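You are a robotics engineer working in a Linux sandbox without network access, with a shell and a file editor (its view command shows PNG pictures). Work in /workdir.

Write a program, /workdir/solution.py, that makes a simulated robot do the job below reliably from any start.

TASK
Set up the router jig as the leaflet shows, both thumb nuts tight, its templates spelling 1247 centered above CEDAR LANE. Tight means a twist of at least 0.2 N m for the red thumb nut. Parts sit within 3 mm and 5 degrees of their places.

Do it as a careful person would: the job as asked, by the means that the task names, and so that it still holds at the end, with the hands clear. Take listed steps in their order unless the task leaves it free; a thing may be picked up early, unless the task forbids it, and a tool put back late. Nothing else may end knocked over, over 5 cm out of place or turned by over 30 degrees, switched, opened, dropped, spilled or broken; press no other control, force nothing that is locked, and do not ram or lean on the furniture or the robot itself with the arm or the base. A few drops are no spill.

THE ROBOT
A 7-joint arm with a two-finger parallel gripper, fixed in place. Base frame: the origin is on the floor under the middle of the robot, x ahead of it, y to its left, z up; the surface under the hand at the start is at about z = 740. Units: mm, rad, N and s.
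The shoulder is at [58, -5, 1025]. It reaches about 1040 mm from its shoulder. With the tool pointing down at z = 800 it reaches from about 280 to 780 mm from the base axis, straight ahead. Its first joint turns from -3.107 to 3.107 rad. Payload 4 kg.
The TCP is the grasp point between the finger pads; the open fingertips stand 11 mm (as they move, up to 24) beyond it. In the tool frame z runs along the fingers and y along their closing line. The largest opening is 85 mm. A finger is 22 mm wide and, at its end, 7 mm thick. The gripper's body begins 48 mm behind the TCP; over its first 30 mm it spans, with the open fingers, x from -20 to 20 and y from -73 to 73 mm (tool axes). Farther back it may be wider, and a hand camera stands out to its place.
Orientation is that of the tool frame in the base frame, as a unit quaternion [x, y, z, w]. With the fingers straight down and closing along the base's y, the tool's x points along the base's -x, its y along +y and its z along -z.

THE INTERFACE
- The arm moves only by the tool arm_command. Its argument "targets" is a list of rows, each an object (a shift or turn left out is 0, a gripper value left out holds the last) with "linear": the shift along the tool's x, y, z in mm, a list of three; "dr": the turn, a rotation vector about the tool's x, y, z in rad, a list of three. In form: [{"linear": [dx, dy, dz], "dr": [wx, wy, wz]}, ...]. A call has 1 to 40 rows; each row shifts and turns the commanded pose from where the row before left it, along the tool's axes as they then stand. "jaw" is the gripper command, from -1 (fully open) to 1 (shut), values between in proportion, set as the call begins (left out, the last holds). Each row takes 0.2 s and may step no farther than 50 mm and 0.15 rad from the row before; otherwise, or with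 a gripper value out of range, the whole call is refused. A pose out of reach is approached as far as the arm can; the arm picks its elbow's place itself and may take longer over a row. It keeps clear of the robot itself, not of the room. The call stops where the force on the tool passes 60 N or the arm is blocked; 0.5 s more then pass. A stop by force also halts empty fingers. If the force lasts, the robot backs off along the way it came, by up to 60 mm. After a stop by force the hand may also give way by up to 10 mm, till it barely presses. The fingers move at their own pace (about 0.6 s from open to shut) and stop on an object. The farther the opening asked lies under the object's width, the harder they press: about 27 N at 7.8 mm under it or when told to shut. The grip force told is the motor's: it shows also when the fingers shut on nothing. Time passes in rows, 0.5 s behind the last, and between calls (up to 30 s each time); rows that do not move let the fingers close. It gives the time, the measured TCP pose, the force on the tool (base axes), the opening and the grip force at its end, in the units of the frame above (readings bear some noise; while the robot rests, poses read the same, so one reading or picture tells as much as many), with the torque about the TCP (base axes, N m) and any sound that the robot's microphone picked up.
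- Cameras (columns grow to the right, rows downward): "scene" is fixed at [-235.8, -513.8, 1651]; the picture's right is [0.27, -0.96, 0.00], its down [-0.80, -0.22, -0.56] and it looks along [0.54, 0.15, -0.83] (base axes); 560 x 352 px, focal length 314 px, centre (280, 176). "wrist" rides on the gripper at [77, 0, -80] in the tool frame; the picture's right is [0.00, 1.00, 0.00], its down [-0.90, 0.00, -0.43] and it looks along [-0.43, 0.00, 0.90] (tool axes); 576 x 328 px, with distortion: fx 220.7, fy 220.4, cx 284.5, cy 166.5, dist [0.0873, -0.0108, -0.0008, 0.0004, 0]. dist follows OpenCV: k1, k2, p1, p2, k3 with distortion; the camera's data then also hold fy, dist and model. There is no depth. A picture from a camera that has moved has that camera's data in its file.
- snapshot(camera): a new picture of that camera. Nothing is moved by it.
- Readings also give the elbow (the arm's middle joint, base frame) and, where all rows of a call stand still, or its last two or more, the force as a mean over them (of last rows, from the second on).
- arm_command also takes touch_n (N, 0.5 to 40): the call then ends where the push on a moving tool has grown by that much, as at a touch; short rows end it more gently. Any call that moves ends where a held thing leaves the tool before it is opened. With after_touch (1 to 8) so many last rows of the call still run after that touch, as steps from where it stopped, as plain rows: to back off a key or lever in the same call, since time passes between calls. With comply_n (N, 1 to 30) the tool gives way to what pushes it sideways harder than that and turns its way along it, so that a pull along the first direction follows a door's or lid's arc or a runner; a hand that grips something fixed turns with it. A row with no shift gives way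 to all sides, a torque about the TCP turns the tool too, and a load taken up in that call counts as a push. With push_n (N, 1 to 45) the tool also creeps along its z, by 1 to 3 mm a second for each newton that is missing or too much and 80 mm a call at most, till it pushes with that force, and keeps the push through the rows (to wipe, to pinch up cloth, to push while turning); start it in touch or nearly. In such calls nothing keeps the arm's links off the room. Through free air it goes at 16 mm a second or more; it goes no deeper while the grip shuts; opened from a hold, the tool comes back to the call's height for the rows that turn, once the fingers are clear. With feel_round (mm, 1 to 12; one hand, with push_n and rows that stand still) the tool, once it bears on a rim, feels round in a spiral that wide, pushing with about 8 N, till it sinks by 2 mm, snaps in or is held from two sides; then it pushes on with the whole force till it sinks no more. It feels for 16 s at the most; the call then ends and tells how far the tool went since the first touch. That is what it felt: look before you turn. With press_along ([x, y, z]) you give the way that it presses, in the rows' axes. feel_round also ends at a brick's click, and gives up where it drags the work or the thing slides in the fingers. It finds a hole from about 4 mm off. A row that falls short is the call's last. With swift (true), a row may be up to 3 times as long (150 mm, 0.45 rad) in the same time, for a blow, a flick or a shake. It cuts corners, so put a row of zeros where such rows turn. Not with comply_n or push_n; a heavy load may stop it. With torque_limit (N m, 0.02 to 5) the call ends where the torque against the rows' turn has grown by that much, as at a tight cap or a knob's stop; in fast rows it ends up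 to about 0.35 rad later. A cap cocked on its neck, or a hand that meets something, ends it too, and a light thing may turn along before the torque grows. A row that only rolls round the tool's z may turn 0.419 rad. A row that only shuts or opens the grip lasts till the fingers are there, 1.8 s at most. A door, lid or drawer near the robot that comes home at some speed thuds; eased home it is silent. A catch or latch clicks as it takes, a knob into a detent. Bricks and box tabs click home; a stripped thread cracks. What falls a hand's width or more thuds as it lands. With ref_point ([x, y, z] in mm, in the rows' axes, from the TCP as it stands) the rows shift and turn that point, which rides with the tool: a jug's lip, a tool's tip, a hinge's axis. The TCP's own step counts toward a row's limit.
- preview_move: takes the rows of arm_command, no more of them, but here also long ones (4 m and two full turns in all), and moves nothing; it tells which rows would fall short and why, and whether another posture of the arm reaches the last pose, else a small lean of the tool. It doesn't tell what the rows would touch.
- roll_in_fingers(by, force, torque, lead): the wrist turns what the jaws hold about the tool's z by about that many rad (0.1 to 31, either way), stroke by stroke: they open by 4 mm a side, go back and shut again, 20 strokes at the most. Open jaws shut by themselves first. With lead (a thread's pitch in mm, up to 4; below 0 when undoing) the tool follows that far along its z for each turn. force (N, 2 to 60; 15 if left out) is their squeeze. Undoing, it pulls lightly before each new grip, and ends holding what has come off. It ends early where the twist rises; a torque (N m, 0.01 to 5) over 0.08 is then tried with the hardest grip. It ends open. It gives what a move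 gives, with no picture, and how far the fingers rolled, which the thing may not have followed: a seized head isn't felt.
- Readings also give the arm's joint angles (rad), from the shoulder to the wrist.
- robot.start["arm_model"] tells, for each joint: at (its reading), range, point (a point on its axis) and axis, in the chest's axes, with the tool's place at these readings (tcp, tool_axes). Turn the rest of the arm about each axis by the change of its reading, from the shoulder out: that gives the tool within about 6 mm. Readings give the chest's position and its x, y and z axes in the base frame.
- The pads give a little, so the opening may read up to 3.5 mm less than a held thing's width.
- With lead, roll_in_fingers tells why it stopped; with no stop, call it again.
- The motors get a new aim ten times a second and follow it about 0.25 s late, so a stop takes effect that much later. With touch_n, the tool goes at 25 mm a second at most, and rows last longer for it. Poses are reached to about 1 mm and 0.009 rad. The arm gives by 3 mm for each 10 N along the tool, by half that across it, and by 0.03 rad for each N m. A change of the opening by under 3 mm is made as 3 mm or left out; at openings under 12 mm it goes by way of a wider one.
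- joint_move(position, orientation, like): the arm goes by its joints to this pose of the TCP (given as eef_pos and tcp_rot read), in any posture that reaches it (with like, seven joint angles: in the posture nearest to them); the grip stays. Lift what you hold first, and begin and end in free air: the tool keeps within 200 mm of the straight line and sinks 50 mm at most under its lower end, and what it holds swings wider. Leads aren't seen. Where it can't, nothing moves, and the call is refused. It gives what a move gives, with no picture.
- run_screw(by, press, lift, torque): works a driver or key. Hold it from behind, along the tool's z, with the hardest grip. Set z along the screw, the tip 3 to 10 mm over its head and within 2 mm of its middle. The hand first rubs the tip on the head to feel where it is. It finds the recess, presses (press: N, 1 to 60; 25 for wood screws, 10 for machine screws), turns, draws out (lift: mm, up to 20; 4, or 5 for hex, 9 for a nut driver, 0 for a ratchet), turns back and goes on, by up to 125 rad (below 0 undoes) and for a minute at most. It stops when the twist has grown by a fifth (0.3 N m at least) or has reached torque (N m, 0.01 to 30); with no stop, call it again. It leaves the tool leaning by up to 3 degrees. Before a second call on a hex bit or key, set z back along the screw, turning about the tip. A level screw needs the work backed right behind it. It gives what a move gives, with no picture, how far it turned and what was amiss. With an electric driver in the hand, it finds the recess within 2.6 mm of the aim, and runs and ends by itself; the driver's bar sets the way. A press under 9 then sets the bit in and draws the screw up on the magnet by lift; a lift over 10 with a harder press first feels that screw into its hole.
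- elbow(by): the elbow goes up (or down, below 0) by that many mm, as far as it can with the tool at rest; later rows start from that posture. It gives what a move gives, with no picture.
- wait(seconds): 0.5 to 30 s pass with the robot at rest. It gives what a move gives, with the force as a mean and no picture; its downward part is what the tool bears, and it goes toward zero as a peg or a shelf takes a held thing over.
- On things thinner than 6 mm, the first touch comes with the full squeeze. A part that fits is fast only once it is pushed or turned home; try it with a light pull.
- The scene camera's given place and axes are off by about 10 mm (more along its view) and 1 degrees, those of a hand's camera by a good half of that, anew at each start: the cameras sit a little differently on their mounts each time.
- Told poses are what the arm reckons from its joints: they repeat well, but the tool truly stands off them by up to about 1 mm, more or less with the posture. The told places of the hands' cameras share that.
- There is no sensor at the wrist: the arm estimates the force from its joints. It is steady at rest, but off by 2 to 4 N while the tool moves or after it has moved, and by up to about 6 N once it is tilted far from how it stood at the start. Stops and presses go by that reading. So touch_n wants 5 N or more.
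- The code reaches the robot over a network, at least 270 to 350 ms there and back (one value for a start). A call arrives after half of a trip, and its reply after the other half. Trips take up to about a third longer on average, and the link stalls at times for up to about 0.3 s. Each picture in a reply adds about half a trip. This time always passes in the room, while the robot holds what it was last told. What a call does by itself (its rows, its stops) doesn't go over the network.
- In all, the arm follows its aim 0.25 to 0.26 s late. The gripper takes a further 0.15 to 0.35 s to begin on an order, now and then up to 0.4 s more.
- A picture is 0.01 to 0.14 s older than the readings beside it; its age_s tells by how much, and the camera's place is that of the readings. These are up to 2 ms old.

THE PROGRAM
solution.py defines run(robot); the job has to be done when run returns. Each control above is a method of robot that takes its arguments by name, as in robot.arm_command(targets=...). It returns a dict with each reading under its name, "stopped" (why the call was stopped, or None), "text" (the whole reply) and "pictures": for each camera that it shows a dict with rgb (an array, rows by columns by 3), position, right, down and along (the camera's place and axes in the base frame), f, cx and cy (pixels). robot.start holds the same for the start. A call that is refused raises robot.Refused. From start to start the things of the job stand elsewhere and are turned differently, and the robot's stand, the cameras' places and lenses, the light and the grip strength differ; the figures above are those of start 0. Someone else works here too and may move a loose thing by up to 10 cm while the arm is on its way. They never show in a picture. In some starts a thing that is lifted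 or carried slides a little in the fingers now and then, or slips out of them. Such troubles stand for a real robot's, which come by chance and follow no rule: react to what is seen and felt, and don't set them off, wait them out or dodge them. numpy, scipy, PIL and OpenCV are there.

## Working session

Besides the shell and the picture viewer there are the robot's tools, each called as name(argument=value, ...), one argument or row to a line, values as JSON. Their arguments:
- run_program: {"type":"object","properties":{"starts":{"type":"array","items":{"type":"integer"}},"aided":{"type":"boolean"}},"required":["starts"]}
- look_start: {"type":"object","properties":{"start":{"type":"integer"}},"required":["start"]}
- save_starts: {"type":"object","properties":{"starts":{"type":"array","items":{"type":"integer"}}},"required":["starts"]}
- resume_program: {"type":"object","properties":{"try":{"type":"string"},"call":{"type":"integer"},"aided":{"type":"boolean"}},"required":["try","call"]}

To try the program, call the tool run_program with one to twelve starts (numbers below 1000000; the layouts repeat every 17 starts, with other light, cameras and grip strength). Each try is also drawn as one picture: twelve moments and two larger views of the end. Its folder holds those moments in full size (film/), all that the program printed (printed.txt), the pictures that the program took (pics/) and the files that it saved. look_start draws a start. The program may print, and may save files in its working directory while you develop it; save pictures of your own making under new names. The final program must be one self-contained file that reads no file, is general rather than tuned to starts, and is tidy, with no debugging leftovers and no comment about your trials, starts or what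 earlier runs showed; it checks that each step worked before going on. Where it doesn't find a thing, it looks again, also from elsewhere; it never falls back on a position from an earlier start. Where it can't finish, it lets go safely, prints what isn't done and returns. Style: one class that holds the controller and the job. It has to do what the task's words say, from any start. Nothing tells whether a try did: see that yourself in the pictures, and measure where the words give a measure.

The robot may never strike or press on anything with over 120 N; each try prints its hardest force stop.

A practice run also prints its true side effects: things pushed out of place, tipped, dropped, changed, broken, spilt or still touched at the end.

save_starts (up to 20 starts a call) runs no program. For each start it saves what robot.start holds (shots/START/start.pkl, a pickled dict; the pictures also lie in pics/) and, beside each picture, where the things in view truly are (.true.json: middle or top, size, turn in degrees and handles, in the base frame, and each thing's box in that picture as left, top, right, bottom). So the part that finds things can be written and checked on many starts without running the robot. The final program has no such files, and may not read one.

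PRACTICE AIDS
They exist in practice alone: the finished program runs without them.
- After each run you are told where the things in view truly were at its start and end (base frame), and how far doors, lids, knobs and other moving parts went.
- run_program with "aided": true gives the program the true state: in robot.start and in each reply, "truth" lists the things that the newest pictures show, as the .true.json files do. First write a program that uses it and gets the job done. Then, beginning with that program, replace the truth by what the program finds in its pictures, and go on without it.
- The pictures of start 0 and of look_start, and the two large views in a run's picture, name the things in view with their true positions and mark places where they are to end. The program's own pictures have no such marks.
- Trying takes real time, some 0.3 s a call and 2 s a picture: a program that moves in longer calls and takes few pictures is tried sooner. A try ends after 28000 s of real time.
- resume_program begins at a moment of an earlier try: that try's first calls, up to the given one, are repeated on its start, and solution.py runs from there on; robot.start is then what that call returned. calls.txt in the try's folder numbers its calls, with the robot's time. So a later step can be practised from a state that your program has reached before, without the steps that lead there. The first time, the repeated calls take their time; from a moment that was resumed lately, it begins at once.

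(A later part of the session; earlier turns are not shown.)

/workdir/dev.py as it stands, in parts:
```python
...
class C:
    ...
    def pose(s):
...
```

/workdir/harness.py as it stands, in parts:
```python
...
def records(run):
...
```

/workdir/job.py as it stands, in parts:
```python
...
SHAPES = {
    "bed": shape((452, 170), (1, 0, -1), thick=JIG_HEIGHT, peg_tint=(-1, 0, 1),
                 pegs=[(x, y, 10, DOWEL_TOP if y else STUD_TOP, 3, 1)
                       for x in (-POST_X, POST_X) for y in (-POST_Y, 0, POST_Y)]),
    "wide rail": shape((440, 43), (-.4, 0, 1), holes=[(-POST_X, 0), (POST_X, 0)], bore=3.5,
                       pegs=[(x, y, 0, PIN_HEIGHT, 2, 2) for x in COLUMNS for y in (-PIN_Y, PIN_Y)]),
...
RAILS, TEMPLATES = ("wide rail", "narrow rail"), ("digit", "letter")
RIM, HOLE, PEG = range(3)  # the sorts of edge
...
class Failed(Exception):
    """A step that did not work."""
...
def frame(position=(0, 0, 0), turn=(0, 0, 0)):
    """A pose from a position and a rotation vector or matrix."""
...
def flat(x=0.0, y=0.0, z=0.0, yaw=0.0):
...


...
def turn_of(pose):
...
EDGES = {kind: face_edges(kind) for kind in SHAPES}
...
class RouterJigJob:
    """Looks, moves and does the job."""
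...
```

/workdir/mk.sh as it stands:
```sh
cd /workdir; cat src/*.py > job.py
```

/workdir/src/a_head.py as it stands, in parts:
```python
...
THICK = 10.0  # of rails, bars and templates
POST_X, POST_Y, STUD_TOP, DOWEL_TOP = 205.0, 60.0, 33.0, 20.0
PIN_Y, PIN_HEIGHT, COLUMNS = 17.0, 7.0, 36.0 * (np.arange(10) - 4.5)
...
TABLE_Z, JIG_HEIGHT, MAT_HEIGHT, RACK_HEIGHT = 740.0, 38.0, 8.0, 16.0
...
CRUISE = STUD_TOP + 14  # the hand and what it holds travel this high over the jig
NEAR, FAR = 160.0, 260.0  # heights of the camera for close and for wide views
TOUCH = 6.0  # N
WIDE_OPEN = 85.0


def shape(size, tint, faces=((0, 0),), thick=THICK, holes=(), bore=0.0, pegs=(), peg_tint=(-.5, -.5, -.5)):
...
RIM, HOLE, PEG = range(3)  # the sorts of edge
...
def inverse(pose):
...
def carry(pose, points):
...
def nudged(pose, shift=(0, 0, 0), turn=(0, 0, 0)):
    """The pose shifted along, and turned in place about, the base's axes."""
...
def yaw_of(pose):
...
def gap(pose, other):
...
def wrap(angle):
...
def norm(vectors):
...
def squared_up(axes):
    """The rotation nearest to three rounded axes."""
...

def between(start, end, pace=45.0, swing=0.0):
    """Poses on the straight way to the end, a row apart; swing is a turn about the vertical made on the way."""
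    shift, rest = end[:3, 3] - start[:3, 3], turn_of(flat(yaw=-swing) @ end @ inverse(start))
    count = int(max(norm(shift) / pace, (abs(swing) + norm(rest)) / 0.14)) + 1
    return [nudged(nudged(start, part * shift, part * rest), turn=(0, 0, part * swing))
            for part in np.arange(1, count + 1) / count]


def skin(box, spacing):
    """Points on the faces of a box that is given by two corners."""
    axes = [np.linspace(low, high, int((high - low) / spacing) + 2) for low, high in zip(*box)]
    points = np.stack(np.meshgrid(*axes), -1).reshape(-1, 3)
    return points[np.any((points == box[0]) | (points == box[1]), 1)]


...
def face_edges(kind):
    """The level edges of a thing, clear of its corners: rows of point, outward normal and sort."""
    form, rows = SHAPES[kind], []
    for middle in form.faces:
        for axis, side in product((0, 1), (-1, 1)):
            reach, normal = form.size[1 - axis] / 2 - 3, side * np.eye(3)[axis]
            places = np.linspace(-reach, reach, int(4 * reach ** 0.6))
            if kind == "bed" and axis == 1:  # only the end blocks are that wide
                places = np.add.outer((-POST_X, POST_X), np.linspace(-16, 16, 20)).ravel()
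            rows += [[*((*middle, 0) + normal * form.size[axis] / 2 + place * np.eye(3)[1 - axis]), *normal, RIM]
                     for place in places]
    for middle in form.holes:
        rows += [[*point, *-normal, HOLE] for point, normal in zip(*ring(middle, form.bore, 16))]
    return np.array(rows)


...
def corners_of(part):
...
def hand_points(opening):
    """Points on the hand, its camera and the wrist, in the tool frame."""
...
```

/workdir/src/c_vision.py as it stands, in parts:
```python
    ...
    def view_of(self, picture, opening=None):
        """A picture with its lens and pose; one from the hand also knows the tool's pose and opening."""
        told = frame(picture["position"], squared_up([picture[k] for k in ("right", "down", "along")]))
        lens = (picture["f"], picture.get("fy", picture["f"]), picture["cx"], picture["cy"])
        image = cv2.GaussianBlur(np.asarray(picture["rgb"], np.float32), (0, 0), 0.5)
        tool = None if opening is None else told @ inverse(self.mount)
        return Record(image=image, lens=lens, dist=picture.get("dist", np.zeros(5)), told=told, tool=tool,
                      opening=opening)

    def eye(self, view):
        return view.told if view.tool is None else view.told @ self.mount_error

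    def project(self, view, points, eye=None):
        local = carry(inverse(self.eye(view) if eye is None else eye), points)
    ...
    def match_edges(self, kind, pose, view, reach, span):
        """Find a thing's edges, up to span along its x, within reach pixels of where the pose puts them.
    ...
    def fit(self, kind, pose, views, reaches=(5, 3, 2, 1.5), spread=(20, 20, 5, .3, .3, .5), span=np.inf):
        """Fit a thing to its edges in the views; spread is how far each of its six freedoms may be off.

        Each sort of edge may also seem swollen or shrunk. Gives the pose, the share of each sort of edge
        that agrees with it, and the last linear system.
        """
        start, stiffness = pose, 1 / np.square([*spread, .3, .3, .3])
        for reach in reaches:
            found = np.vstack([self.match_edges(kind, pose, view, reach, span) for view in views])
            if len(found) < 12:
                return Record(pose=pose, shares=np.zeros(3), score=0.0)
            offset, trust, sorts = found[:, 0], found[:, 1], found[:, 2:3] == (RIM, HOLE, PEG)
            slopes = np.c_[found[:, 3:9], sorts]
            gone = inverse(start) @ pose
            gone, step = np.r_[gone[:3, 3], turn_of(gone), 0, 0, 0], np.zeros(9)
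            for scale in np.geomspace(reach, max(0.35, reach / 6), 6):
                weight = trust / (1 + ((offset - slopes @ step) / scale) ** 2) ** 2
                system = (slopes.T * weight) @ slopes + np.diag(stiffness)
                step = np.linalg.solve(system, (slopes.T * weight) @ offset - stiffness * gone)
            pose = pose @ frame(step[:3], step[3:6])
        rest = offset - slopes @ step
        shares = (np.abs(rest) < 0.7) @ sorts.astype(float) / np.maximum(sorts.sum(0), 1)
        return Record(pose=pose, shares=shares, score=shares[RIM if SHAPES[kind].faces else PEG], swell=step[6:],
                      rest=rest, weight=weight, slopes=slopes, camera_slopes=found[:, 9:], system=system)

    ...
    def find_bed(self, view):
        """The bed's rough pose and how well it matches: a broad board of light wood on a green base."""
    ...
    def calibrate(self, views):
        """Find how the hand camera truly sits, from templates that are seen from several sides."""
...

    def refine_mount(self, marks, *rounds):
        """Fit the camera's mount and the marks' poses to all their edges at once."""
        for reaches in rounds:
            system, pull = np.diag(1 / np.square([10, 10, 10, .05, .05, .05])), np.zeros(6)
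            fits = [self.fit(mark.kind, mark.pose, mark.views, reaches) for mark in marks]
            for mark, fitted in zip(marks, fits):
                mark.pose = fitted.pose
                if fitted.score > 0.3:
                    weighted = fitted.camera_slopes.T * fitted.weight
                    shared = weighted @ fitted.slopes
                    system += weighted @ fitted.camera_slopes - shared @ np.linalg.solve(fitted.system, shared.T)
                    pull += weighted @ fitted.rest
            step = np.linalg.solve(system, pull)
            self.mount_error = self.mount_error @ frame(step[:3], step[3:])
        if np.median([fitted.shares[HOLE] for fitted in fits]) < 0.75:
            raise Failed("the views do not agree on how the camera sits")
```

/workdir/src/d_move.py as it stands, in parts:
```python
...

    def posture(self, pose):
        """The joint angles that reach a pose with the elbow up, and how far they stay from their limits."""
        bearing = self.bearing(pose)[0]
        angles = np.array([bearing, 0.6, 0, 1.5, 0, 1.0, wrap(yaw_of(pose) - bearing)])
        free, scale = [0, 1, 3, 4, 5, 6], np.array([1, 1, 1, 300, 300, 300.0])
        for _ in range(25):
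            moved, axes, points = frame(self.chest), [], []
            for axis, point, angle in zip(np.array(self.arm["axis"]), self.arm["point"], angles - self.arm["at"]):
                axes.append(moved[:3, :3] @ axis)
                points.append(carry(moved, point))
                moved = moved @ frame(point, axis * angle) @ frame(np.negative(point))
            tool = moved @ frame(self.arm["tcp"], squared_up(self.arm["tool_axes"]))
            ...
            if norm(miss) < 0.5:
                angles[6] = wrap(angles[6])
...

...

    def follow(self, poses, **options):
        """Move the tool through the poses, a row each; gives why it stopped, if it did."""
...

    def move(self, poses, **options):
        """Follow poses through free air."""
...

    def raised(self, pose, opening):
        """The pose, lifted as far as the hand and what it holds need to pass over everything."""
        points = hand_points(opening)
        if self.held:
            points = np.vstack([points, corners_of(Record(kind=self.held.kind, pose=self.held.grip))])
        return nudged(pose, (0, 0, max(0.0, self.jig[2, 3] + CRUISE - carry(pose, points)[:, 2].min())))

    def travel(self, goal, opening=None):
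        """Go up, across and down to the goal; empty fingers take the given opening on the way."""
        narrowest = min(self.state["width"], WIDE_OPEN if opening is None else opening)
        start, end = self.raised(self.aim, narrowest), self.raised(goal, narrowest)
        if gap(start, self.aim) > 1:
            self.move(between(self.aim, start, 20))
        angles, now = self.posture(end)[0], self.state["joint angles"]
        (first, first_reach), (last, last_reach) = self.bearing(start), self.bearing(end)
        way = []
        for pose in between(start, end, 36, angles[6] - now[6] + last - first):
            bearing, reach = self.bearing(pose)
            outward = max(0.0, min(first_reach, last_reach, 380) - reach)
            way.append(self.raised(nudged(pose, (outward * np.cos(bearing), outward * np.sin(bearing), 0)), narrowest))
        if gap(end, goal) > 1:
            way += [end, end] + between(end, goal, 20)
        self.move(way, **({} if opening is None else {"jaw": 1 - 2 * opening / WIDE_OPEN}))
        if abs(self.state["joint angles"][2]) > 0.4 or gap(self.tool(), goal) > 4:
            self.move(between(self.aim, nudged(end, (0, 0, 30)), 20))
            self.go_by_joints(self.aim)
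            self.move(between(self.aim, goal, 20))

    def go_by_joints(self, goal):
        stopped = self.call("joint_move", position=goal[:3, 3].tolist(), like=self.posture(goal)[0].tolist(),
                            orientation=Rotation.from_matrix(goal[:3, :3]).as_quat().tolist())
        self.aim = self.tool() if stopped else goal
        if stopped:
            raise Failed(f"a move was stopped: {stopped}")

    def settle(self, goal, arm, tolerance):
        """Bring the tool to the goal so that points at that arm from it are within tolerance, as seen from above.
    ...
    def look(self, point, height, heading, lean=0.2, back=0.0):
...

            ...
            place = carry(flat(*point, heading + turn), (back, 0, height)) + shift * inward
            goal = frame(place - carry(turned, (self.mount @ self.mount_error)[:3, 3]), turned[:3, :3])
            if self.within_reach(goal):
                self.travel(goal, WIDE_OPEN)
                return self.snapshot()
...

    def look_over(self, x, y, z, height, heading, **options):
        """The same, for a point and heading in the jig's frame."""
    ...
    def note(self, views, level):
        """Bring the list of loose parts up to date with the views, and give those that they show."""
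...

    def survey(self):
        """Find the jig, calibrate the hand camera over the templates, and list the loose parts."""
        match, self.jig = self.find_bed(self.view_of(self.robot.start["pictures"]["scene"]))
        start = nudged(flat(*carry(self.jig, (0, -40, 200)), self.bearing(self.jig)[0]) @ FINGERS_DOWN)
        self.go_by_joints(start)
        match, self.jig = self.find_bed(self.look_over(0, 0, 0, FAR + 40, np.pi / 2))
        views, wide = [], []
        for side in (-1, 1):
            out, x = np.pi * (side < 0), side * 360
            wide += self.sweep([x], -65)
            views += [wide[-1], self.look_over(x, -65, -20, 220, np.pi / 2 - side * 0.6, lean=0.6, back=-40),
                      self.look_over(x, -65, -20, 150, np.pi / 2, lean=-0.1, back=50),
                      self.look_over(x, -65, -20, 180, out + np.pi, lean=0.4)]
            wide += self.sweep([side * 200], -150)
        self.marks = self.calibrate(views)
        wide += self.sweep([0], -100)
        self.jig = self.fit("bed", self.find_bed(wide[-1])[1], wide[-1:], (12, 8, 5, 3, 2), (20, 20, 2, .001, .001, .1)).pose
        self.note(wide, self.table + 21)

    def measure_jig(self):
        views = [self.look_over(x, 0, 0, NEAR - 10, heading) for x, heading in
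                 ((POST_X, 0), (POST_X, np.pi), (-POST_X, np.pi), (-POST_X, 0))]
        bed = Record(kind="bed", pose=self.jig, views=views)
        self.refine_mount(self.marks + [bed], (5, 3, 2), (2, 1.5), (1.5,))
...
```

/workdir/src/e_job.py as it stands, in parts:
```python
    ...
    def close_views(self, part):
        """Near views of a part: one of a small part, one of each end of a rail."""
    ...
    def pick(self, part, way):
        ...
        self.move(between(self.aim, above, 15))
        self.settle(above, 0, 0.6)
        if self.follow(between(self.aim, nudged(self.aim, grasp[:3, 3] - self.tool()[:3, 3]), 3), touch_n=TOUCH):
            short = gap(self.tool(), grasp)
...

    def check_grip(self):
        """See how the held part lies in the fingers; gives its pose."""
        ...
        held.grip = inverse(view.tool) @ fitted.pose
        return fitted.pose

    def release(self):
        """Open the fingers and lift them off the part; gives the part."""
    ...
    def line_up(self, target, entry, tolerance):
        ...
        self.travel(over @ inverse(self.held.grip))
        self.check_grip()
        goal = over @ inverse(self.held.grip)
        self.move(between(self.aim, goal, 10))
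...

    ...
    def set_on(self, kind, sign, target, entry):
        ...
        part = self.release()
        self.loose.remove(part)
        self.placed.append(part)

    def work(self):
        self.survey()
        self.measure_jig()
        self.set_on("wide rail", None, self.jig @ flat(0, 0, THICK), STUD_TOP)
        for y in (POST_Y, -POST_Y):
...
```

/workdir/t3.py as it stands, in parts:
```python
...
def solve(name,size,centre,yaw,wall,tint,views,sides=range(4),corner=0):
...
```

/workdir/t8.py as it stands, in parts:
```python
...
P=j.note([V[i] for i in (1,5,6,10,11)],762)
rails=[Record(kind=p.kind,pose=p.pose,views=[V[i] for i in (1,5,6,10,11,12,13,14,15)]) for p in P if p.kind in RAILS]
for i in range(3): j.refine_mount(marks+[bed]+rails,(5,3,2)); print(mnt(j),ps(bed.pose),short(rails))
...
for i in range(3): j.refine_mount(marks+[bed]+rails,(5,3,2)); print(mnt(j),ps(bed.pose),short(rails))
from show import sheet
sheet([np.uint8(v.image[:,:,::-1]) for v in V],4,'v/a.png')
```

View /workdir/v/a.png

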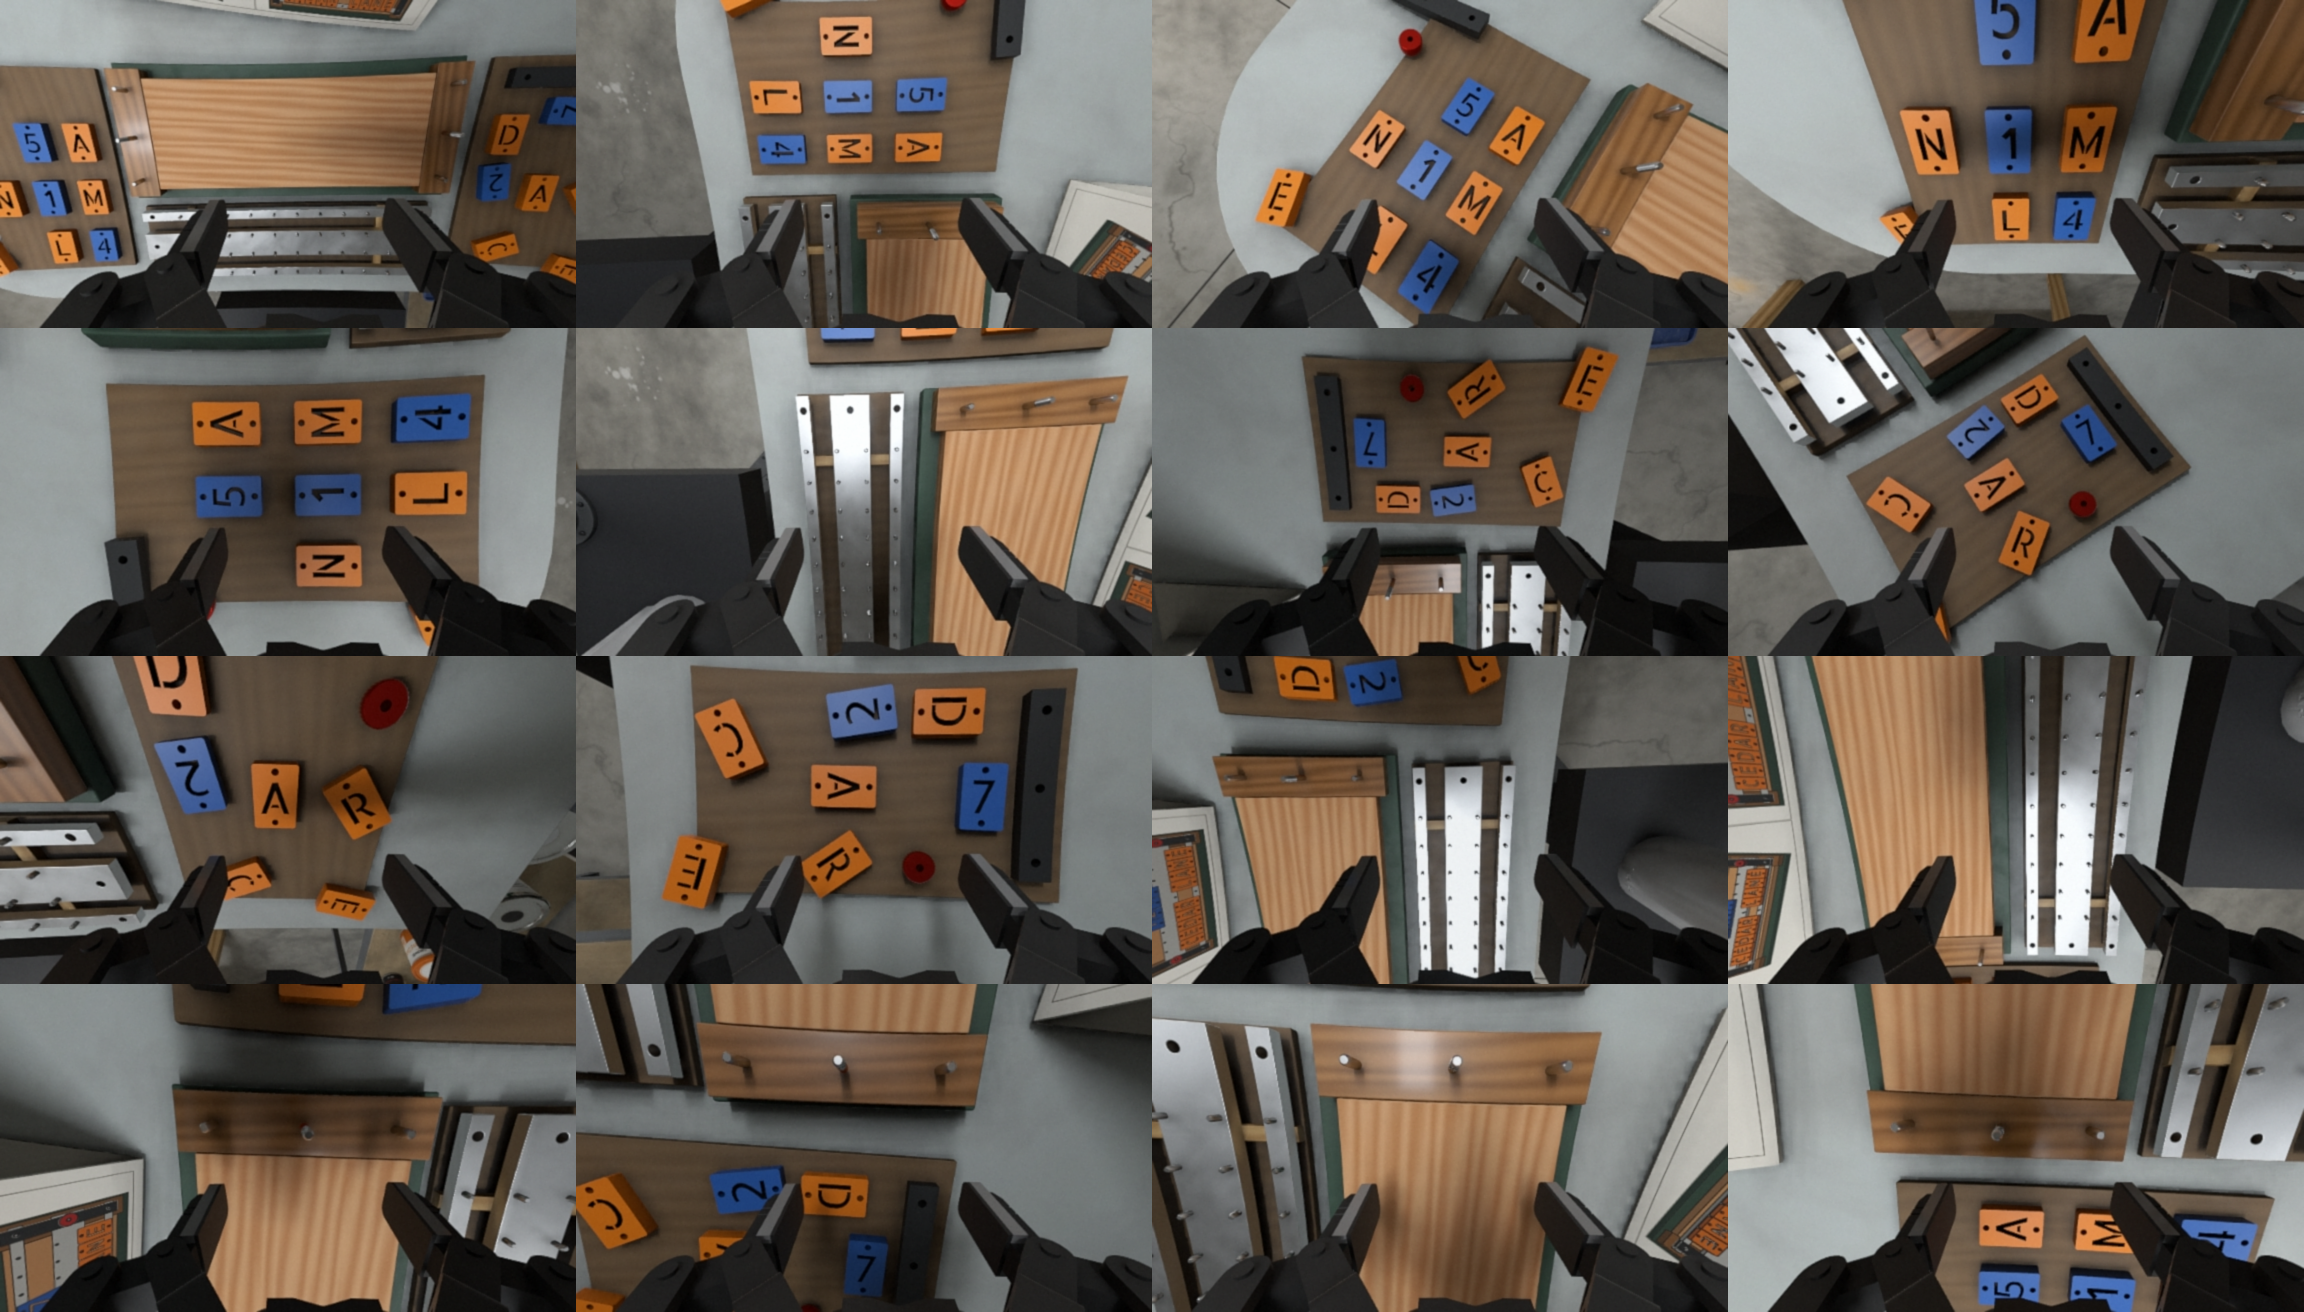

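```bash
cd /workdir; python - <<'E'
s=open('src/c_vision.py').read()
a=s.index("    def refine_mount")
s=s[:a]+'''    def refine_mount(self, marks, *rounds):
        """Fit the camera's mount and the marks' poses to all their edges at once.

        Each view may also stray a little by itself, as the arm never stands just where it reckons.
        """
        views = list({id(view): view for mark in marks for view in mark.views}.values())
        stiffness = 1 / np.square([10, 10, 10, .05, .05, .05] + [.2, .2, .2, .0006, .0006, .0006] * len(views))
        for reaches in rounds:
            strays = np.ravel([np.zeros(6)] + [np.r_[view.stray[:3, 3], turn_of(view.stray)] for view in views])
            system, pull = np.diag(stiffness), -stiffness * strays
            fits = [self.fit(mark.kind, mark.pose, mark.views, reaches) for mark in marks]
            for mark, fitted in zip(marks, fits):
                mark.pose = fitted.pose
                if fitted.score > 0.3:
                    shares = np.array([[True] + [view is other for other in views] for view in mark.views])
                    slopes = (shares[fitted.sources, :, None] * fitted.camera_slopes[:, None]).reshape(-1, len(pull))
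                    shared = (slopes.T * fitted.weight) @ fitted.slopes
                    system += (slopes.T * fitted.weight) @ slopes - shared @ np.linalg.solve(fitted.system, shared.T)
                    pull += (slopes.T * fitted.weight) @ fitted.rest
            steps = [frame(step[:3], step[3:]) for step in np.linalg.solve(system, pull).reshape(-1, 6)]
            self.mount_error = self.mount_error @ steps[0]
            for view, step in zip(views, steps[1:]):
                view.stray = view.stray @ step
        if np.median([fitted.shares[HOLE] for fitted in fits]) < 0.75:
            raise Failed("the views do not agree on how the camera sits")

'''
s=s.replace("opening=opening)","opening=opening, stray=np.eye(4))").replace("view.told @ self.mount_error\n","view.told @ self.mount_error @ view.stray\n")
s=s.replace('''            found = np.vstack([self.match_edges(kind, pose, view, reach, span) for view in views])
''','''            matches = [self.match_edges(kind, pose, view, reach, span) for view in views]
            found = np.vstack(matches)
''').replace("camera_slopes=found[:, 9:], system=system)","camera_slopes=found[:, 9:], system=system,\n                      sources=np.repeat(np.arange(len(views)), [len(match) for match in matches]))")
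open('src/c_vision.py','w').write(s)
s=open('t8.py').read()
s=s.replace("from show import","for v in V: print(v.stray[:3,3],turn_of(v.stray)*1000)\nraise SystemExit\nfrom show import").replace("if p.kind in RAILS]","if p.kind in RAILS][:3]")
open('t8.py','w').write(s)
E
sh mk.sh; python t8.py
```

```text
dict_keys(['stopped', 'text', 'taken', 'pictures'])
mount [-8.86  6.09 -6.54] [ 0.23 -0.64  0.84] table 740.80 [4, 3, 3, 3, 3, 4, 4, 3, 3, 4, 4]
(480.00 80.00 778.00 y-90.00 t0.00) <(483.06 78.41 778.73 y-89.89 t0.02) score=0.98 shares=[0.98 0.   0.54] swell=[ 0.02  0.   -0.23]>
mount [-8.83  6.11 -6.57] [ 0.24 -0.66  0.84] table 740.80 (483.13 78.41 778.37 y-89.97 t0.16)
mount [-8.84  6.07 -6.57] [ 0.23 -0.66  0.85] table 740.80 (483.14 78.43 778.53 y-89.96 t0.18)
mount [-8.86  6.02 -6.58] [ 0.22 -0.66  0.87] table 740.80 (483.16 78.42 778.56 y-89.96 t0.20)
<(483.21 78.50 778.57 y-89.98 t0.21) score=1.00 shares=[1.   0.   0.48] swell=[ 0.2   0.   -0.53]>
<(483.18 78.31 778.58 y-89.96 t0.21) score=1.00 shares=[1.   0.   0.55] swell=[ 0.07  0.   -0.66]>
<(483.22 78.39 778.55 y-89.95 t0.20) score=1.00 shares=[1.   0.   0.47] swell=[ 0.2   0.   -0.58]>
<(483.42 78.45 778.57 y-89.89 t0.21) score=1.00 shares=[1.   0.   0.42] swell=[ 0.12  0.   -0.47]>
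mount [-8.83  6.09 -6.54] [ 0.24 -0.67  0.88] table 740.80 (483.17 78.42 778.60 y-89.96 t0.21) [<narrow rail (360.44 83.30 766.44 y-89.64 t0.36)>, <wide rail (309.35 82.87 766.49 y-89.64 t0.60)>, <narrow rail (258.42 82.50 766.26 y-89.63 t1.50)>]
mount [-8.81  6.1  -6.52] [ 0.25 -0.67  0.89] table 740.80 (483.13 78.41 778.60 y-89.95 t0.23) [<narrow rail (360.44 83.32 766.51 y-89.64 t0.32)>, <wide rail (309.41 82.90 766.57 y-89.64 t0.41)>, <narrow rail (258.53 82.55 766.44 y-89.64 t2.04)>]
mount [-8.8   6.1  -6.53] [ 0.25 -0.68  0.9 ] table 740.80 (483.11 78.39 778.61 y-89.95 t0.25) [<narrow rail (360.44 83.32 766.54 y-89.64 t0.25)>, <wide rail (309.43 82.90 766.60 y-89.64 t0.32)>, <narrow rail (258.57 82.58 766.50 y-89.63 t1.96)>]
mount [-8.78  6.08 -6.53] [ 0.24 -0.68  0.9 ] table 740.80 (483.10 78.36 778.67 y-89.95 t0.24) [<narrow rail (360.44 83.32 766.57 y-89.64 t0.22)>, <wide rail (309.45 82.91 766.63 y-89.64 t0.25)>, <narrow rail (258.59 82.60 766.58 y-89.63 t2.17)>]
mount [-8.77  6.08 -6.52] [ 0.24 -0.68  0.9 ] table 740.80 (483.08 78.36 778.72 y-89.96 t0.20) [<narrow rail (360.44 83.33 766.57 y-89.63 t0.22)>, <wide rail (309.47 82.91 766.65 y-89.63 t0.22)>, <narrow rail (258.61 82.60 766.63 y-89.62 t2.07)>]
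mount [-8.76  6.06 -6.51] [ 0.24 -0.68  0.9 ] table 740.80 (483.06 78.35 778.73 y-89.96 t0.19) [<narrow rail (360.44 83.32 766.57 y-89.63 t0.22)>, <wide rail (309.47 82.91 766.64 y-89.63 t0.18)>, <narrow rail (258.62 82.60 766.63 y-89.61 t2.15)>]
[0.07 0.01 0.02] [-0.36  0.29  0.14]
[ 0.05 -0.08 -0.  ] [ 0.18  0.07 -0.01]
[ 0.31  0.14 -0.11] [-0.16  0.65  0.2 ]
[-0.08  0.06  0.02] [-0.14  0.16 -0.4 ]
[-0.07 -0.04  0.04] [ 0.08 -0.07 -0.12]
[ 0.08 -0.02  0.13] [-0.03 -0.08  0.15]
[-0.05  0.09 -0.07] [-0.26 -0.13  0.24]
[ 0.09 -0.12  0.01] [0.23 0.39 0.46]
[-0.19 -0.02  0.08] [ 0.03 -0.35  0.02]
[ 0.07  0.09 -0.03] [-0.14  0.02 -0.24]
[-0.06  0.16  0.11] [-0.05 -0.34 -0.35]
[0.13 0.07 0.13] [0.08 0.21 0.48]
[-0.01 -0.15  0.11] [ 0.2  -0.14 -0.12]
[-0.16 -0.16 -0.08] [ 0.15 -0.22 -0.37]
[-0.2   0.1  -0.15] [ 0.05 -0.32 -0.21]
[ 0.01 -0.12 -0.18] [ 0.14 -0.13  0.13]
```

```bash
cd /workdir; cat > t9.py <<'E'
from harness import *
R=records('runs/010_start1'); j=RouterJigJob(Record(start=R[0][2])); j.mount_error=frame((-8.78,6.08,-6.53),np.radians([.24,-.68,.9])); j.calibrated=True
V=[j.view_of(r['pictures']['wrist'],85.3) for n,k,r in R if n=='snapshot']
b=flat(483.08,78.38,778.7,np.radians(-89.96)); SHAPES['bed'].pegs=SHAPES['bed'].pegs[:0]
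for i in (0,5,10,11,12,14):
  for sy in (-1,1):
    job.EDGES['bed']=np.array([[x,sy*74,0,0,sy,0,0] for x in np.linspace(-175,175,80)],float)
    f=j.match_edges('bed',b,V[i],3,1e9); f=f[f[:,0]<8]
    if len(f)>5:
        x=-(-f[:,8]*sy)/np.abs(f[:,4]); mm=f[:,0]/np.abs(f[:,4])
        print(i,sy,len(f),'mm %.2f sd %.2f gz %.2f'%(np.median(mm),mm.std(),f[:,5].mean()),np.polyfit(x,mm,1)*[1000,1])
E
python t9.py
```

```text
0 -1 80 mm 0.23 sd 0.16 gz 0.23 [-0.34  0.22]
0 1 80 mm 0.22 sd 0.13 gz 0.11 [0.1 0.2]
5 -1 49 mm -0.07 sd 0.14 gz -0.31 [-0.43 -0.07]
5 1 32 mm -0.04 sd 0.07 gz 0.97 [-0.59 -0.1 ]
10 -1 41 mm 0.09 sd 0.15 gz -0.24 [ 1.78 -0.1 ]
10 1 23 mm -0.20 sd 0.12 gz 0.83 [ 1.32 -0.37]
11 -1 66 mm -0.17 sd 0.23 gz -0.12 [ 0.38 -0.16]
11 1 51 mm 0.10 sd 0.10 gz 0.75 [-0.31  0.1 ]
12 -1 7 mm 0.35 sd 0.05 gz 0.82 [-0.67  0.42]
12 1 6 mm -0.01 sd 0.07 gz 0.60 [ 5.25 -0.87]
14 -1 14 mm -0.06 sd 0.06 gz 0.66 [1.28 0.14]
14 1 15 mm 0.04 sd 0.06 gz 0.81 [-0.07  0.03]
```

```bash
cd /workdir; python - <<'E'
s=open('src/a_head.py').read()
s=s.replace('''            places = np.linspace(-reach, reach, int(4 * reach ** 0.6))
            if kind == "bed" and axis == 1:  # only the end blocks are that wide
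                places = np.add.outer((-POST_X, POST_X), np.linspace(-16, 16, 20)).ravel()
''','''            places = np.linspace(-reach, reach, int(4 * reach ** 0.6))
            if kind == "bed" and axis == 1:  # between the end blocks lies the narrower work board
                rows += [[x, side * BOARD_WIDTH / 2, 0, *normal, RIM] for x in np.linspace(-178, 178, 90)]
                places = np.add.outer((-POST_X, POST_X), np.linspace(-16, 16, 20)).ravel()
''').replace("POST_X, POST_Y, STUD_TOP, DOWEL_TOP = 205.0, 60.0, 33.0, 20.0","POST_X, POST_Y, STUD_TOP, DOWEL_TOP, BOARD_WIDTH = 205.0, 60.0, 33.0, 20.0, 148.0")
a=s.index('def between'); b=s.index('def skin')
s=s[:a]+'''def between(start, end, pace=20.0):
    """Poses on the straight way to the end, a row apart."""
    shift, turn = end[:3, 3] - start[:3, 3], turn_of(end @ inverse(start))
    count = int(max(norm(shift) / pace, norm(turn) / 0.14)) + 1
    return [nudged(start, part * shift, part * turn) for part in np.arange(1, count + 1) / count]


'''+s[b:]
open('src/a_head.py','w').write(s)
s=open('src/d_move.py').read()
a=s.index('    def posture'); b=s.index('    def follow')
s=s[:a]+'''    def chain(self, angles):
        """The tool's pose at these joint angles, and how each joint moves it."""
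        moved, axes, points = frame(self.chest), [], []
        for axis, point, angle in zip(np.array(self.arm["axis"]), self.arm["point"], angles - self.arm["at"]):
            axes.append(moved[:3, :3] @ axis)
            points.append(carry(moved, point))
            moved = moved @ frame(point, axis * angle) @ frame(np.negative(point))
        tool = moved @ frame(self.arm["tcp"], squared_up(self.arm["tool_axes"]))
        return tool, np.c_[np.cross(axes, tool[:3, 3] - points), axes]

    def posture(self, pose):
        """The joint angles that reach a pose with the elbow up, and how far they stay from their limits."""
        bearing = self.bearing(pose)[0]
        angles = np.array([bearing, 0.6, 0, 1.5, 0, 1.0, wrap(yaw_of(pose) - bearing)])
        free, scale = [0, 1, 3, 4, 5, 6], np.array([1, 1, 1, 300, 300, 300.0])
        for _ in range(25):
            tool, slopes = self.chain(angles)
            miss, slopes = np.r_[pose[:3, 3] - tool[:3, 3], turn_of(pose @ inverse(tool))] * scale, slopes[free] * scale
            if norm(miss) < 0.5:
                angles[6] = wrap(angles[6])
                low, high = np.transpose(self.arm["range"])
                return angles, min(*(angles - low), *(high - angles), angles[3] - 0.3)
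            step = np.linalg.solve(slopes @ slopes.T + 25 * np.eye(6), slopes @ miss)
            angles[free] += step * min(1, 0.5 / np.abs(step).max())
        return angles, -1.0

    def near_leaflet(self, pose):
        x, y, z = carry(inverse(self.jig) @ pose, hand_points(WIDE_OPEN)).T
        return np.any((np.abs(x) < 260) & (y > 120 + 0.65 * (z + JIG_HEIGHT)))

    def within_reach(self, pose):
        return not self.near_leaflet(pose) and self.posture(pose)[1] > 0.06

'''+s[b:]
a=s.index('    def raised'); b=s.index('    def go_by_joints')
s=s[:a]+'''    def raised(self, pose, opening):
        """The pose, lifted as far as the hand and what it holds need to pass over everything."""
        points = hand_points(round(opening))
        if self.held:
            points = np.vstack([points, corners_of(Record(kind=self.held.kind, pose=self.held.grip))])
        return nudged(pose, (0, 0, max(0.0, self.jig[2, 3] + CRUISE - carry(pose, points)[:, 2].min())))

    def travel(self, goal, opening=None):
        """Go up, across and down to the goal; empty fingers take the given opening once they are up."""
        jaw = {} if opening is None else {"jaw": 1 - 2 * opening / WIDE_OPEN}
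        narrowest = min(self.state["width"], opening or WIDE_OPEN)
        start, end = self.raised(self.aim, narrowest), self.raised(goal, narrowest)
        turns = self.posture(end)[0] - self.state["joint angles"]
        straight = gap(start, end) < 300 and np.abs(turns[[0, 2, 4, 6]]).max() < 0.45
        if not straight:
            way = [self.chain(self.state["joint angles"] + part * turns)[0] for part in np.linspace(0, 1, 12)]
            if any(self.near_leaflet(pose) for pose in way[1:-1]):
                self.travel(frame(carry(self.jig, (0, -80, way[6][2, 3] - self.jig[2, 3])), way[6][:3, :3]))
                return self.travel(goal, opening)
            heights = [pose[2, 3] - self.raised(nudged(pose, (0, 0, -1000)), narrowest)[2, 3] for pose in way]
            sag = (np.linspace(heights[0], heights[-1], 12) - heights).max()
            start, end = (self.raised(nudged(pose, (0, 0, -sag)), narrowest) @ np.eye(4) for pose in (self.aim, goal))
            start, end = (nudged(pose, (0, 0, sag)) for pose in (start, end))
        if gap(start, self.aim) > 2:
            self.move(between(self.aim, start))
        if straight:
            self.move(between(self.aim, end, 35) + [end] * (gap(end, goal) > 2) + between(end, goal), **jaw)
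        else:
            self.go_by_joints(end)
            if gap(end, goal) > 2 or abs(self.state["width"] - (opening or self.state["width"])) > 2:
                self.move(between(end, goal), **jaw)

'''+s[b:]
s=s.replace('''            goal = frame(place - carry(turned, (self.mount @ self.mount_error)[:3, 3]), turned[:3, :3])
''','''            goal = frame(place - carry(turned, (self.mount @ self.mount_error)[:3, 3]), turned[:3, :3])
            goal = self.raised(goal, WIDE_OPEN)
''')
a=s.index('    def survey')
s=s[:a]+'''    def survey(self):
        """Find the jig, calibrate the hand camera over the templates, and list the loose parts."""
        match, self.jig = self.find_bed(self.view_of(self.robot.start["pictures"]["scene"]))
        overview = self.look_over(0, 0, 0, FAR + 40, np.pi / 2)
        match, self.jig = self.find_bed(overview)
        views, wide, ends = [], [], []
        for side in (-1, 1):
            out, x = np.pi * (side < 0), side * 365
            wide += [self.look_over(side * 200, -150, -20, FAR, out), self.look_over(x, -65, -20, FAR, out)]
            views += [wide[-1], self.look_over(x, -65, -20, 230, np.pi / 2 - side * 0.6, lean=0.6, back=-40),
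                      self.look_over(x, -65, -20, NEAR, np.pi / 2, lean=-0.1, back=50),
                      self.look_over(x, -65, -20, 190, out + np.pi, lean=0.4)]
            ends += [self.look_over(x, 0, 0, NEAR, out + np.pi) for x in (side * POST_X, -side * POST_X)]
        marks = self.calibrate(views)
        self.jig = self.fit("bed", self.find_bed(overview)[1], [overview], (12, 8, 5, 3, 2), LEVEL).pose
        self.refine_mount(marks + [Record(kind="bed", pose=self.jig, views=ends)], (5, 3, 2), (2, 1.5), (1.5,))
        fitted = self.fit("bed", self.jig, ends, spread=LEVEL)
        if fitted.score < 0.6:
            raise Failed("the bed is not where it seemed to be")
        self.jig = fitted.pose
        self.note(wide, self.table + 21)

'''
open('src/d_move.py','w').write(s)
s=open('src/a_head.py').read()
s=s.replace("WIDE_OPEN = 85.0\n","WIDE_OPEN = 85.0\nLEVEL = (20, 20, 3, .0003, .01, .1)  # how far off the pose of something that lies level may be\n")
open('src/a_head.py','w').write(s)
s=open('src/e_job.py').read()
s=s.replace("        self.measure_jig()\n","").replace("        self.settle(above, 0, 0.6)\n","")
s=s.replace('''        self.check_grip()
        goal = over''','''        view = self.check_grip()
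        if self.held.kind in RAILS:
            self.fit("bed", self.jig, [view], (3, 2), (.01, 5, .01, .0001, .0001, .05))
        goal = over''').replace("        return fitted.pose\n\n    def release","        return view\n\n    def release")
s=s.replace("        self.loose.remove(part)\n","        self.fit(kind, part.pose, self.close_views(part))\n        self.loose.remove(part)\n")
open('src/e_job.py','w').write(s)
s=open('harness.py').read()
s=s.replace("KNOWN={","KNOWN={\"joints allow a turn about the tool's z of\",")
open('harness.py','w').write(s)
E
sh mk.sh; python -c "import harness"
```

```text
(no output)
```

run_program(
  starts=[1,6],
)

```text
start 1: the program ran to its end; ended at 15 s after 4 calls; force stops 0; side effects: none; picture: runs/011_start1/film.png
truly, at the start (base frame, mm): router jig bed middle [483.0, 78.0, 775.0], turned -90.0 degrees; narrow pin rail middle [258.0, 82.0, 764.0], turned -90.0 degrees; wide pin rail middle [309.0, 83.0, 764.0], turned -90.0 degrees; narrow pin rail middle [360.0, 83.0, 764.0], turned -90.0 degrees; clamp bar middle [554.0, 541.0, 752.0], turned -177.0 degrees; clamp bar middle [546.0, -288.0, 753.0], turned 178.0 degrees; number one template middle [390.0, 433.0, 753.0], turned -90.0 degrees; number two template middle [406.0, -222.0, 753.0], turned 97.0 degrees; number four template middle [308.0, 373.0, 753.0], turned -90.0 degrees; number seven template middle [504.0, -293.0, 753.0], turned -4.0 degrees; letter c template middle [299.0, -243.0, 753.0], turned -158.0 degrees; letter e template middle [289.0, 537.0, 751.0], turned -66.0 degrees; letter d template middle [475.0, -225.0, 753.0], turned -92.0 degrees; letter a template middle [473.0, 373.0, 753.0], turned -90.0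 degrees; letter r template middle [381.0, -347.0, 753.0], turned -57.0 degrees; letter l template middle [308.0, 433.0, 753.0], turned -90.0 degrees
truly, at the end (base frame, mm): router jig bed middle [483.0, 78.0, 775.0], turned -90.0 degrees; narrow pin rail middle [258.0, 82.0, 764.0], turned -90.0 degrees; wide pin rail middle [309.0, 83.0, 764.0], turned -90.0 degrees; narrow pin rail middle [360.0, 83.0, 764.0], turned -90.0 degrees; clamp bar middle [554.0, 541.0, 752.0], turned -177.0 degrees; number one template middle [390.0, 433.0, 753.0], turned -90.0 degrees; number two template middle [406.0, -222.0, 753.0], turned 97.0 degrees; number four template middle [308.0, 373.0, 753.0], turned -90.0 degrees; number seven template middle [504.0, -293.0, 753.0], turned -4.0 degrees; letter c template middle [299.0, -243.0, 753.0], turned -158.0 degrees; letter e template middle [289.0, 537.0, 751.0], turned -66.0 degrees; letter d template middle [475.0, -225.0, 753.0], turned -92.0 degrees; letter a template middle [473.0, 373.0, 753.0], turned -90.0 degrees; letter r template middle [381.0, -347.0, 753.0], turned -57.0 degrees; letter l template middle [308.0, 433.0, 753.0], turned -90.0 degrees; letter a template middle [390.0, -282.0, 753.0], turned -92.0 degrees
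Traceback (most recent call last):
  File "solution.py", line 5, in run
    try: j.work()
         ~~~~~~^^
  File "/workdir/job.py", line 950, in work
    self.survey()
    ~~~~~~~~~~~^^
  File "/workdir/harness.py", line 72, in f
    try: r=getattr(RouterJigJob,name)(s,*a,**k)
           ~~~~~~~~~~~~~~~~~~~~~~~~~~^^^^^^^^^^
  File "/workdir/job.py", line 791, in survey
    wide += [self.look_over(side * 200, -150, -20, FAR, out), self.look_over(x, -65, -20, FAR, out)]
                                                              ~~~~~~~~~~~~~~^^^^^^^^^^^^^^^^^^^^^^^
  File "/workdir/job.py", line 764, in look_over
    return self.look(carry(self.jig, (x, y, z)), height, yaw_of(self.jig) + heading, **options)
           ~~~~~~~~~^^^^^^^^^^^^^^^^^^^^^^^^^^^^^^^^^^^^^^^^^^^^^^^^^^^^^^^^^^^^^^^^^^^^^^^^^^^
  File "/workdir/job.py", line 758, in look
    self.travel(goal, WIDE_OPEN)
    ~~~~~~~~~~~^^^^^^^^^^^^^^^^^
  File "/workdir/job.py", line 704, in travel
    self.move(between(self.aim, end, 35) + [end] * (gap(end, goal) > 2) + between(end, goal), **jaw)
                                           ~~~~~~^~~~~~~~~~~~~~~~~~~~~~
TypeError: can't multiply sequence by non-int of type 'numpy.bool'

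start 6: the program ran to its end; ended at 14 s after 4 calls; force stops 0; side effects: none; picture: runs/011_start6/film.png
truly, at the start (base frame, mm): router jig bed middle [413.0, -365.0, 775.0], turned -135.0 degrees; narrow pin rail middle [213.0, -198.0, 764.0], turned -136.0 degrees; wide pin rail middle [248.0, -234.0, 764.0], turned -136.0 degrees; narrow pin rail middle [284.0, -271.0, 764.0], turned -136.0 degrees; clamp bar middle [755.0, -112.0, 753.0], turned -74.0 degrees; clamp bar middle [190.0, -653.0, 753.0], turned 135.0 degrees; number one template middle [582.0, -40.0, 753.0], turned -135.0 degrees; number two template middle [122.0, -500.0, 753.0], turned -135.0 degrees; number four template middle [432.0, -32.0, 751.0], turned 40.0 degrees; number seven template middle [0.0, -561.0, 753.0], turned -126.0 degrees; letter c template middle [22.0, -484.0, 753.0], turned -135.0 degrees; letter e template middle [561.0, 107.0, 753.0], turned 131.0 degrees; letter d template middle [50.0, -620.0, 753.0], turned 148.0 degrees; letter a template middle [598.0, -141.0, 753.0], turned -135.0 degrees; letter r template middle [64.0, -442.0, 753.0], turned -135.0 degrees; letter l template middle [482.0, 18.0, 753.0], turned 175.0 degrees
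truly, at the end (base frame, mm): router jig bed middle [413.0, -365.0, 775.0], turned -135.0 degrees; narrow pin rail middle [213.0, -198.0, 764.0], turned -136.0 degrees; wide pin rail middle [248.0, -234.0, 764.0], turned -136.0 degrees; narrow pin rail middle [284.0, -271.0, 764.0], turned -136.0 degrees; clamp bar middle [755.0, -112.0, 753.0], turned -74.0 degrees; number one template middle [582.0, -40.0, 753.0], turned -135.0 degrees; number two template middle [122.0, -500.0, 753.0], turned -135.0 degrees; number four template middle [432.0, -32.0, 751.0], turned 40.0 degrees; number seven template middle [0.0, -561.0, 753.0], turned -126.0 degrees; letter c template middle [22.0, -484.0, 753.0], turned -135.0 degrees; letter e template middle [561.0, 107.0, 753.0], turned 131.0 degrees; letter a template middle [598.0, -141.0, 753.0], turned -135.0 degrees; letter r template middle [64.0, -442.0, 753.0], turned -135.0 degrees; letter l template middle [482.0, 18.0, 753.0], turned 175.0 degrees; letter a template middle [109.0, -561.0, 753.0], turned -126.0 degrees; letter n template middle [624.0, 2.0, 753.0], turned -135.0 degrees
Traceback (most recent call last):
  File "solution.py", line 5, in run
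    try: j.work()
         ~~~~~~^^
  File "/workdir/job.py", line 950, in work
    self.survey()
    ~~~~~~~~~~~^^
  File "/workdir/harness.py", line 72, in f
    try: r=getattr(RouterJigJob,name)(s,*a,**k)
           ~~~~~~~~~~~~~~~~~~~~~~~~~~^^^^^^^^^^
  File "/workdir/job.py", line 791, in survey
    wide += [self.look_over(side * 200, -150, -20, FAR, out), self.look_over(x, -65, -20, FAR, out)]
                                                              ~~~~~~~~~~~~~~^^^^^^^^^^^^^^^^^^^^^^^
  File "/workdir/job.py", line 764, in look_over
    return self.look(carry(self.jig, (x, y, z)), height, yaw_of(self.jig) + heading, **options)
           ~~~~~~~~~^^^^^^^^^^^^^^^^^^^^^^^^^^^^^^^^^^^^^^^^^^^^^^^^^^^^^^^^^^^^^^^^^^^^^^^^^^^
  File "/workdir/job.py", line 758, in look
    self.travel(goal, WIDE_OPEN)
    ~~~~~~~~~~~^^^^^^^^^^^^^^^^^
  File "/workdir/job.py", line 704, in travel
    self.move(between(self.aim, end, 35) + [end] * (gap(end, goal) > 2) + between(end, goal), **jaw)
                                           ~~~~~~^~~~~~~~~~~~~~~~~~~~~~
TypeError: can't multiply sequence by non-int of type 'numpy.bool'
```

```bash
cd /workdir; cut -c1-250 runs/011_start1/log.txt
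```

```text
CHECKPOINT 0 survey [] real 0s cpu 0s
> survey []
 > find_bed [view]
 < find_bed  [1.12, (520.00 70.00 778.00 y-90.00 t0.00)] 
   #1 8s joint_move  -> [460.8, 70.0, 984.0] F[-0.2, 0.5, 1.8] T[-0.16, -0.12, -0.02] w85.3 q3 -0.01 q7 -0.23 
   #2 snap
 > find_bed [view]
 < find_bed  [1.05, (480.00 60.00 778.00 y-90.00 t0.00)] 
   #3 14s joint_move  -> [330.5, 201.3, 923.8] F[-0.2, -0.2, 1.5] T[-0.06, -0.1, -0.16] w85.3 q3 -0.09 q7 1.25 
   #4 snap
Traceback (most recent call last):
  File "solution.py", line 5, in run
    try: j.work()
         ~~~~~~^^
  File "/workdir/job.py", line 950, in work
    self.survey()
    ~~~~~~~~~~~^^
  File "/workdir/harness.py", line 72, in f
    try: r=getattr(RouterJigJob,name)(s,*a,**k)
           ~~~~~~~~~~~~~~~~~~~~~~~~~~^^^^^^^^^^
  File "/workdir/job.py", line 791, in survey
    wide += [self.look_over(side * 200, -150, -20, FAR, out), self.look_over(x, -65, -20, FAR, out)]
                                                              ~~~~~~~~~~~~~~^^^^^^^^^^^^^^^^^^^^^^^
  File "/workdir/job.py", line 764, in look_over
    return self.look(carry(self.jig, (x, y, z)), height, yaw_of(self.jig) + heading, **options)
           ~~~~~~~~~^^^^^^^^^^^^^^^^^^^^^^^^^^^^^^^^^^^^^^^^^^^^^^^^^^^^^^^^^^^^^^^^^^^^^^^^^^^
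  File "/workdir/job.py", line 758, in look
    self.travel(goal, WIDE_OPEN)
    ~~~~~~~~~~~^^^^^^^^^^^^^^^^^
  File "/workdir/job.py", line 704, in travel
    self.move(between(self.aim, end, 35) + [end] * (gap(end, goal) > 2) + between(end, goal), **jaw)
                                           ~~~~~~^~~~~~~~~~~~~~~~~~~~~~
TypeError: can't multiply sequence by non-int of type 'numpy.bool'
CHECKPOINT 4 end real 19s cpu 2s
```

```bash
cd /workdir; sed -i 's/\[end\] \* (gap(end, goal) > 2)/[end] * int(gap(end, goal) > 2)/; s/narrowest) @ np.eye(4) for/narrowest) for/' src/d_move.py; sh mk.sh
```

```text
(no output)
```

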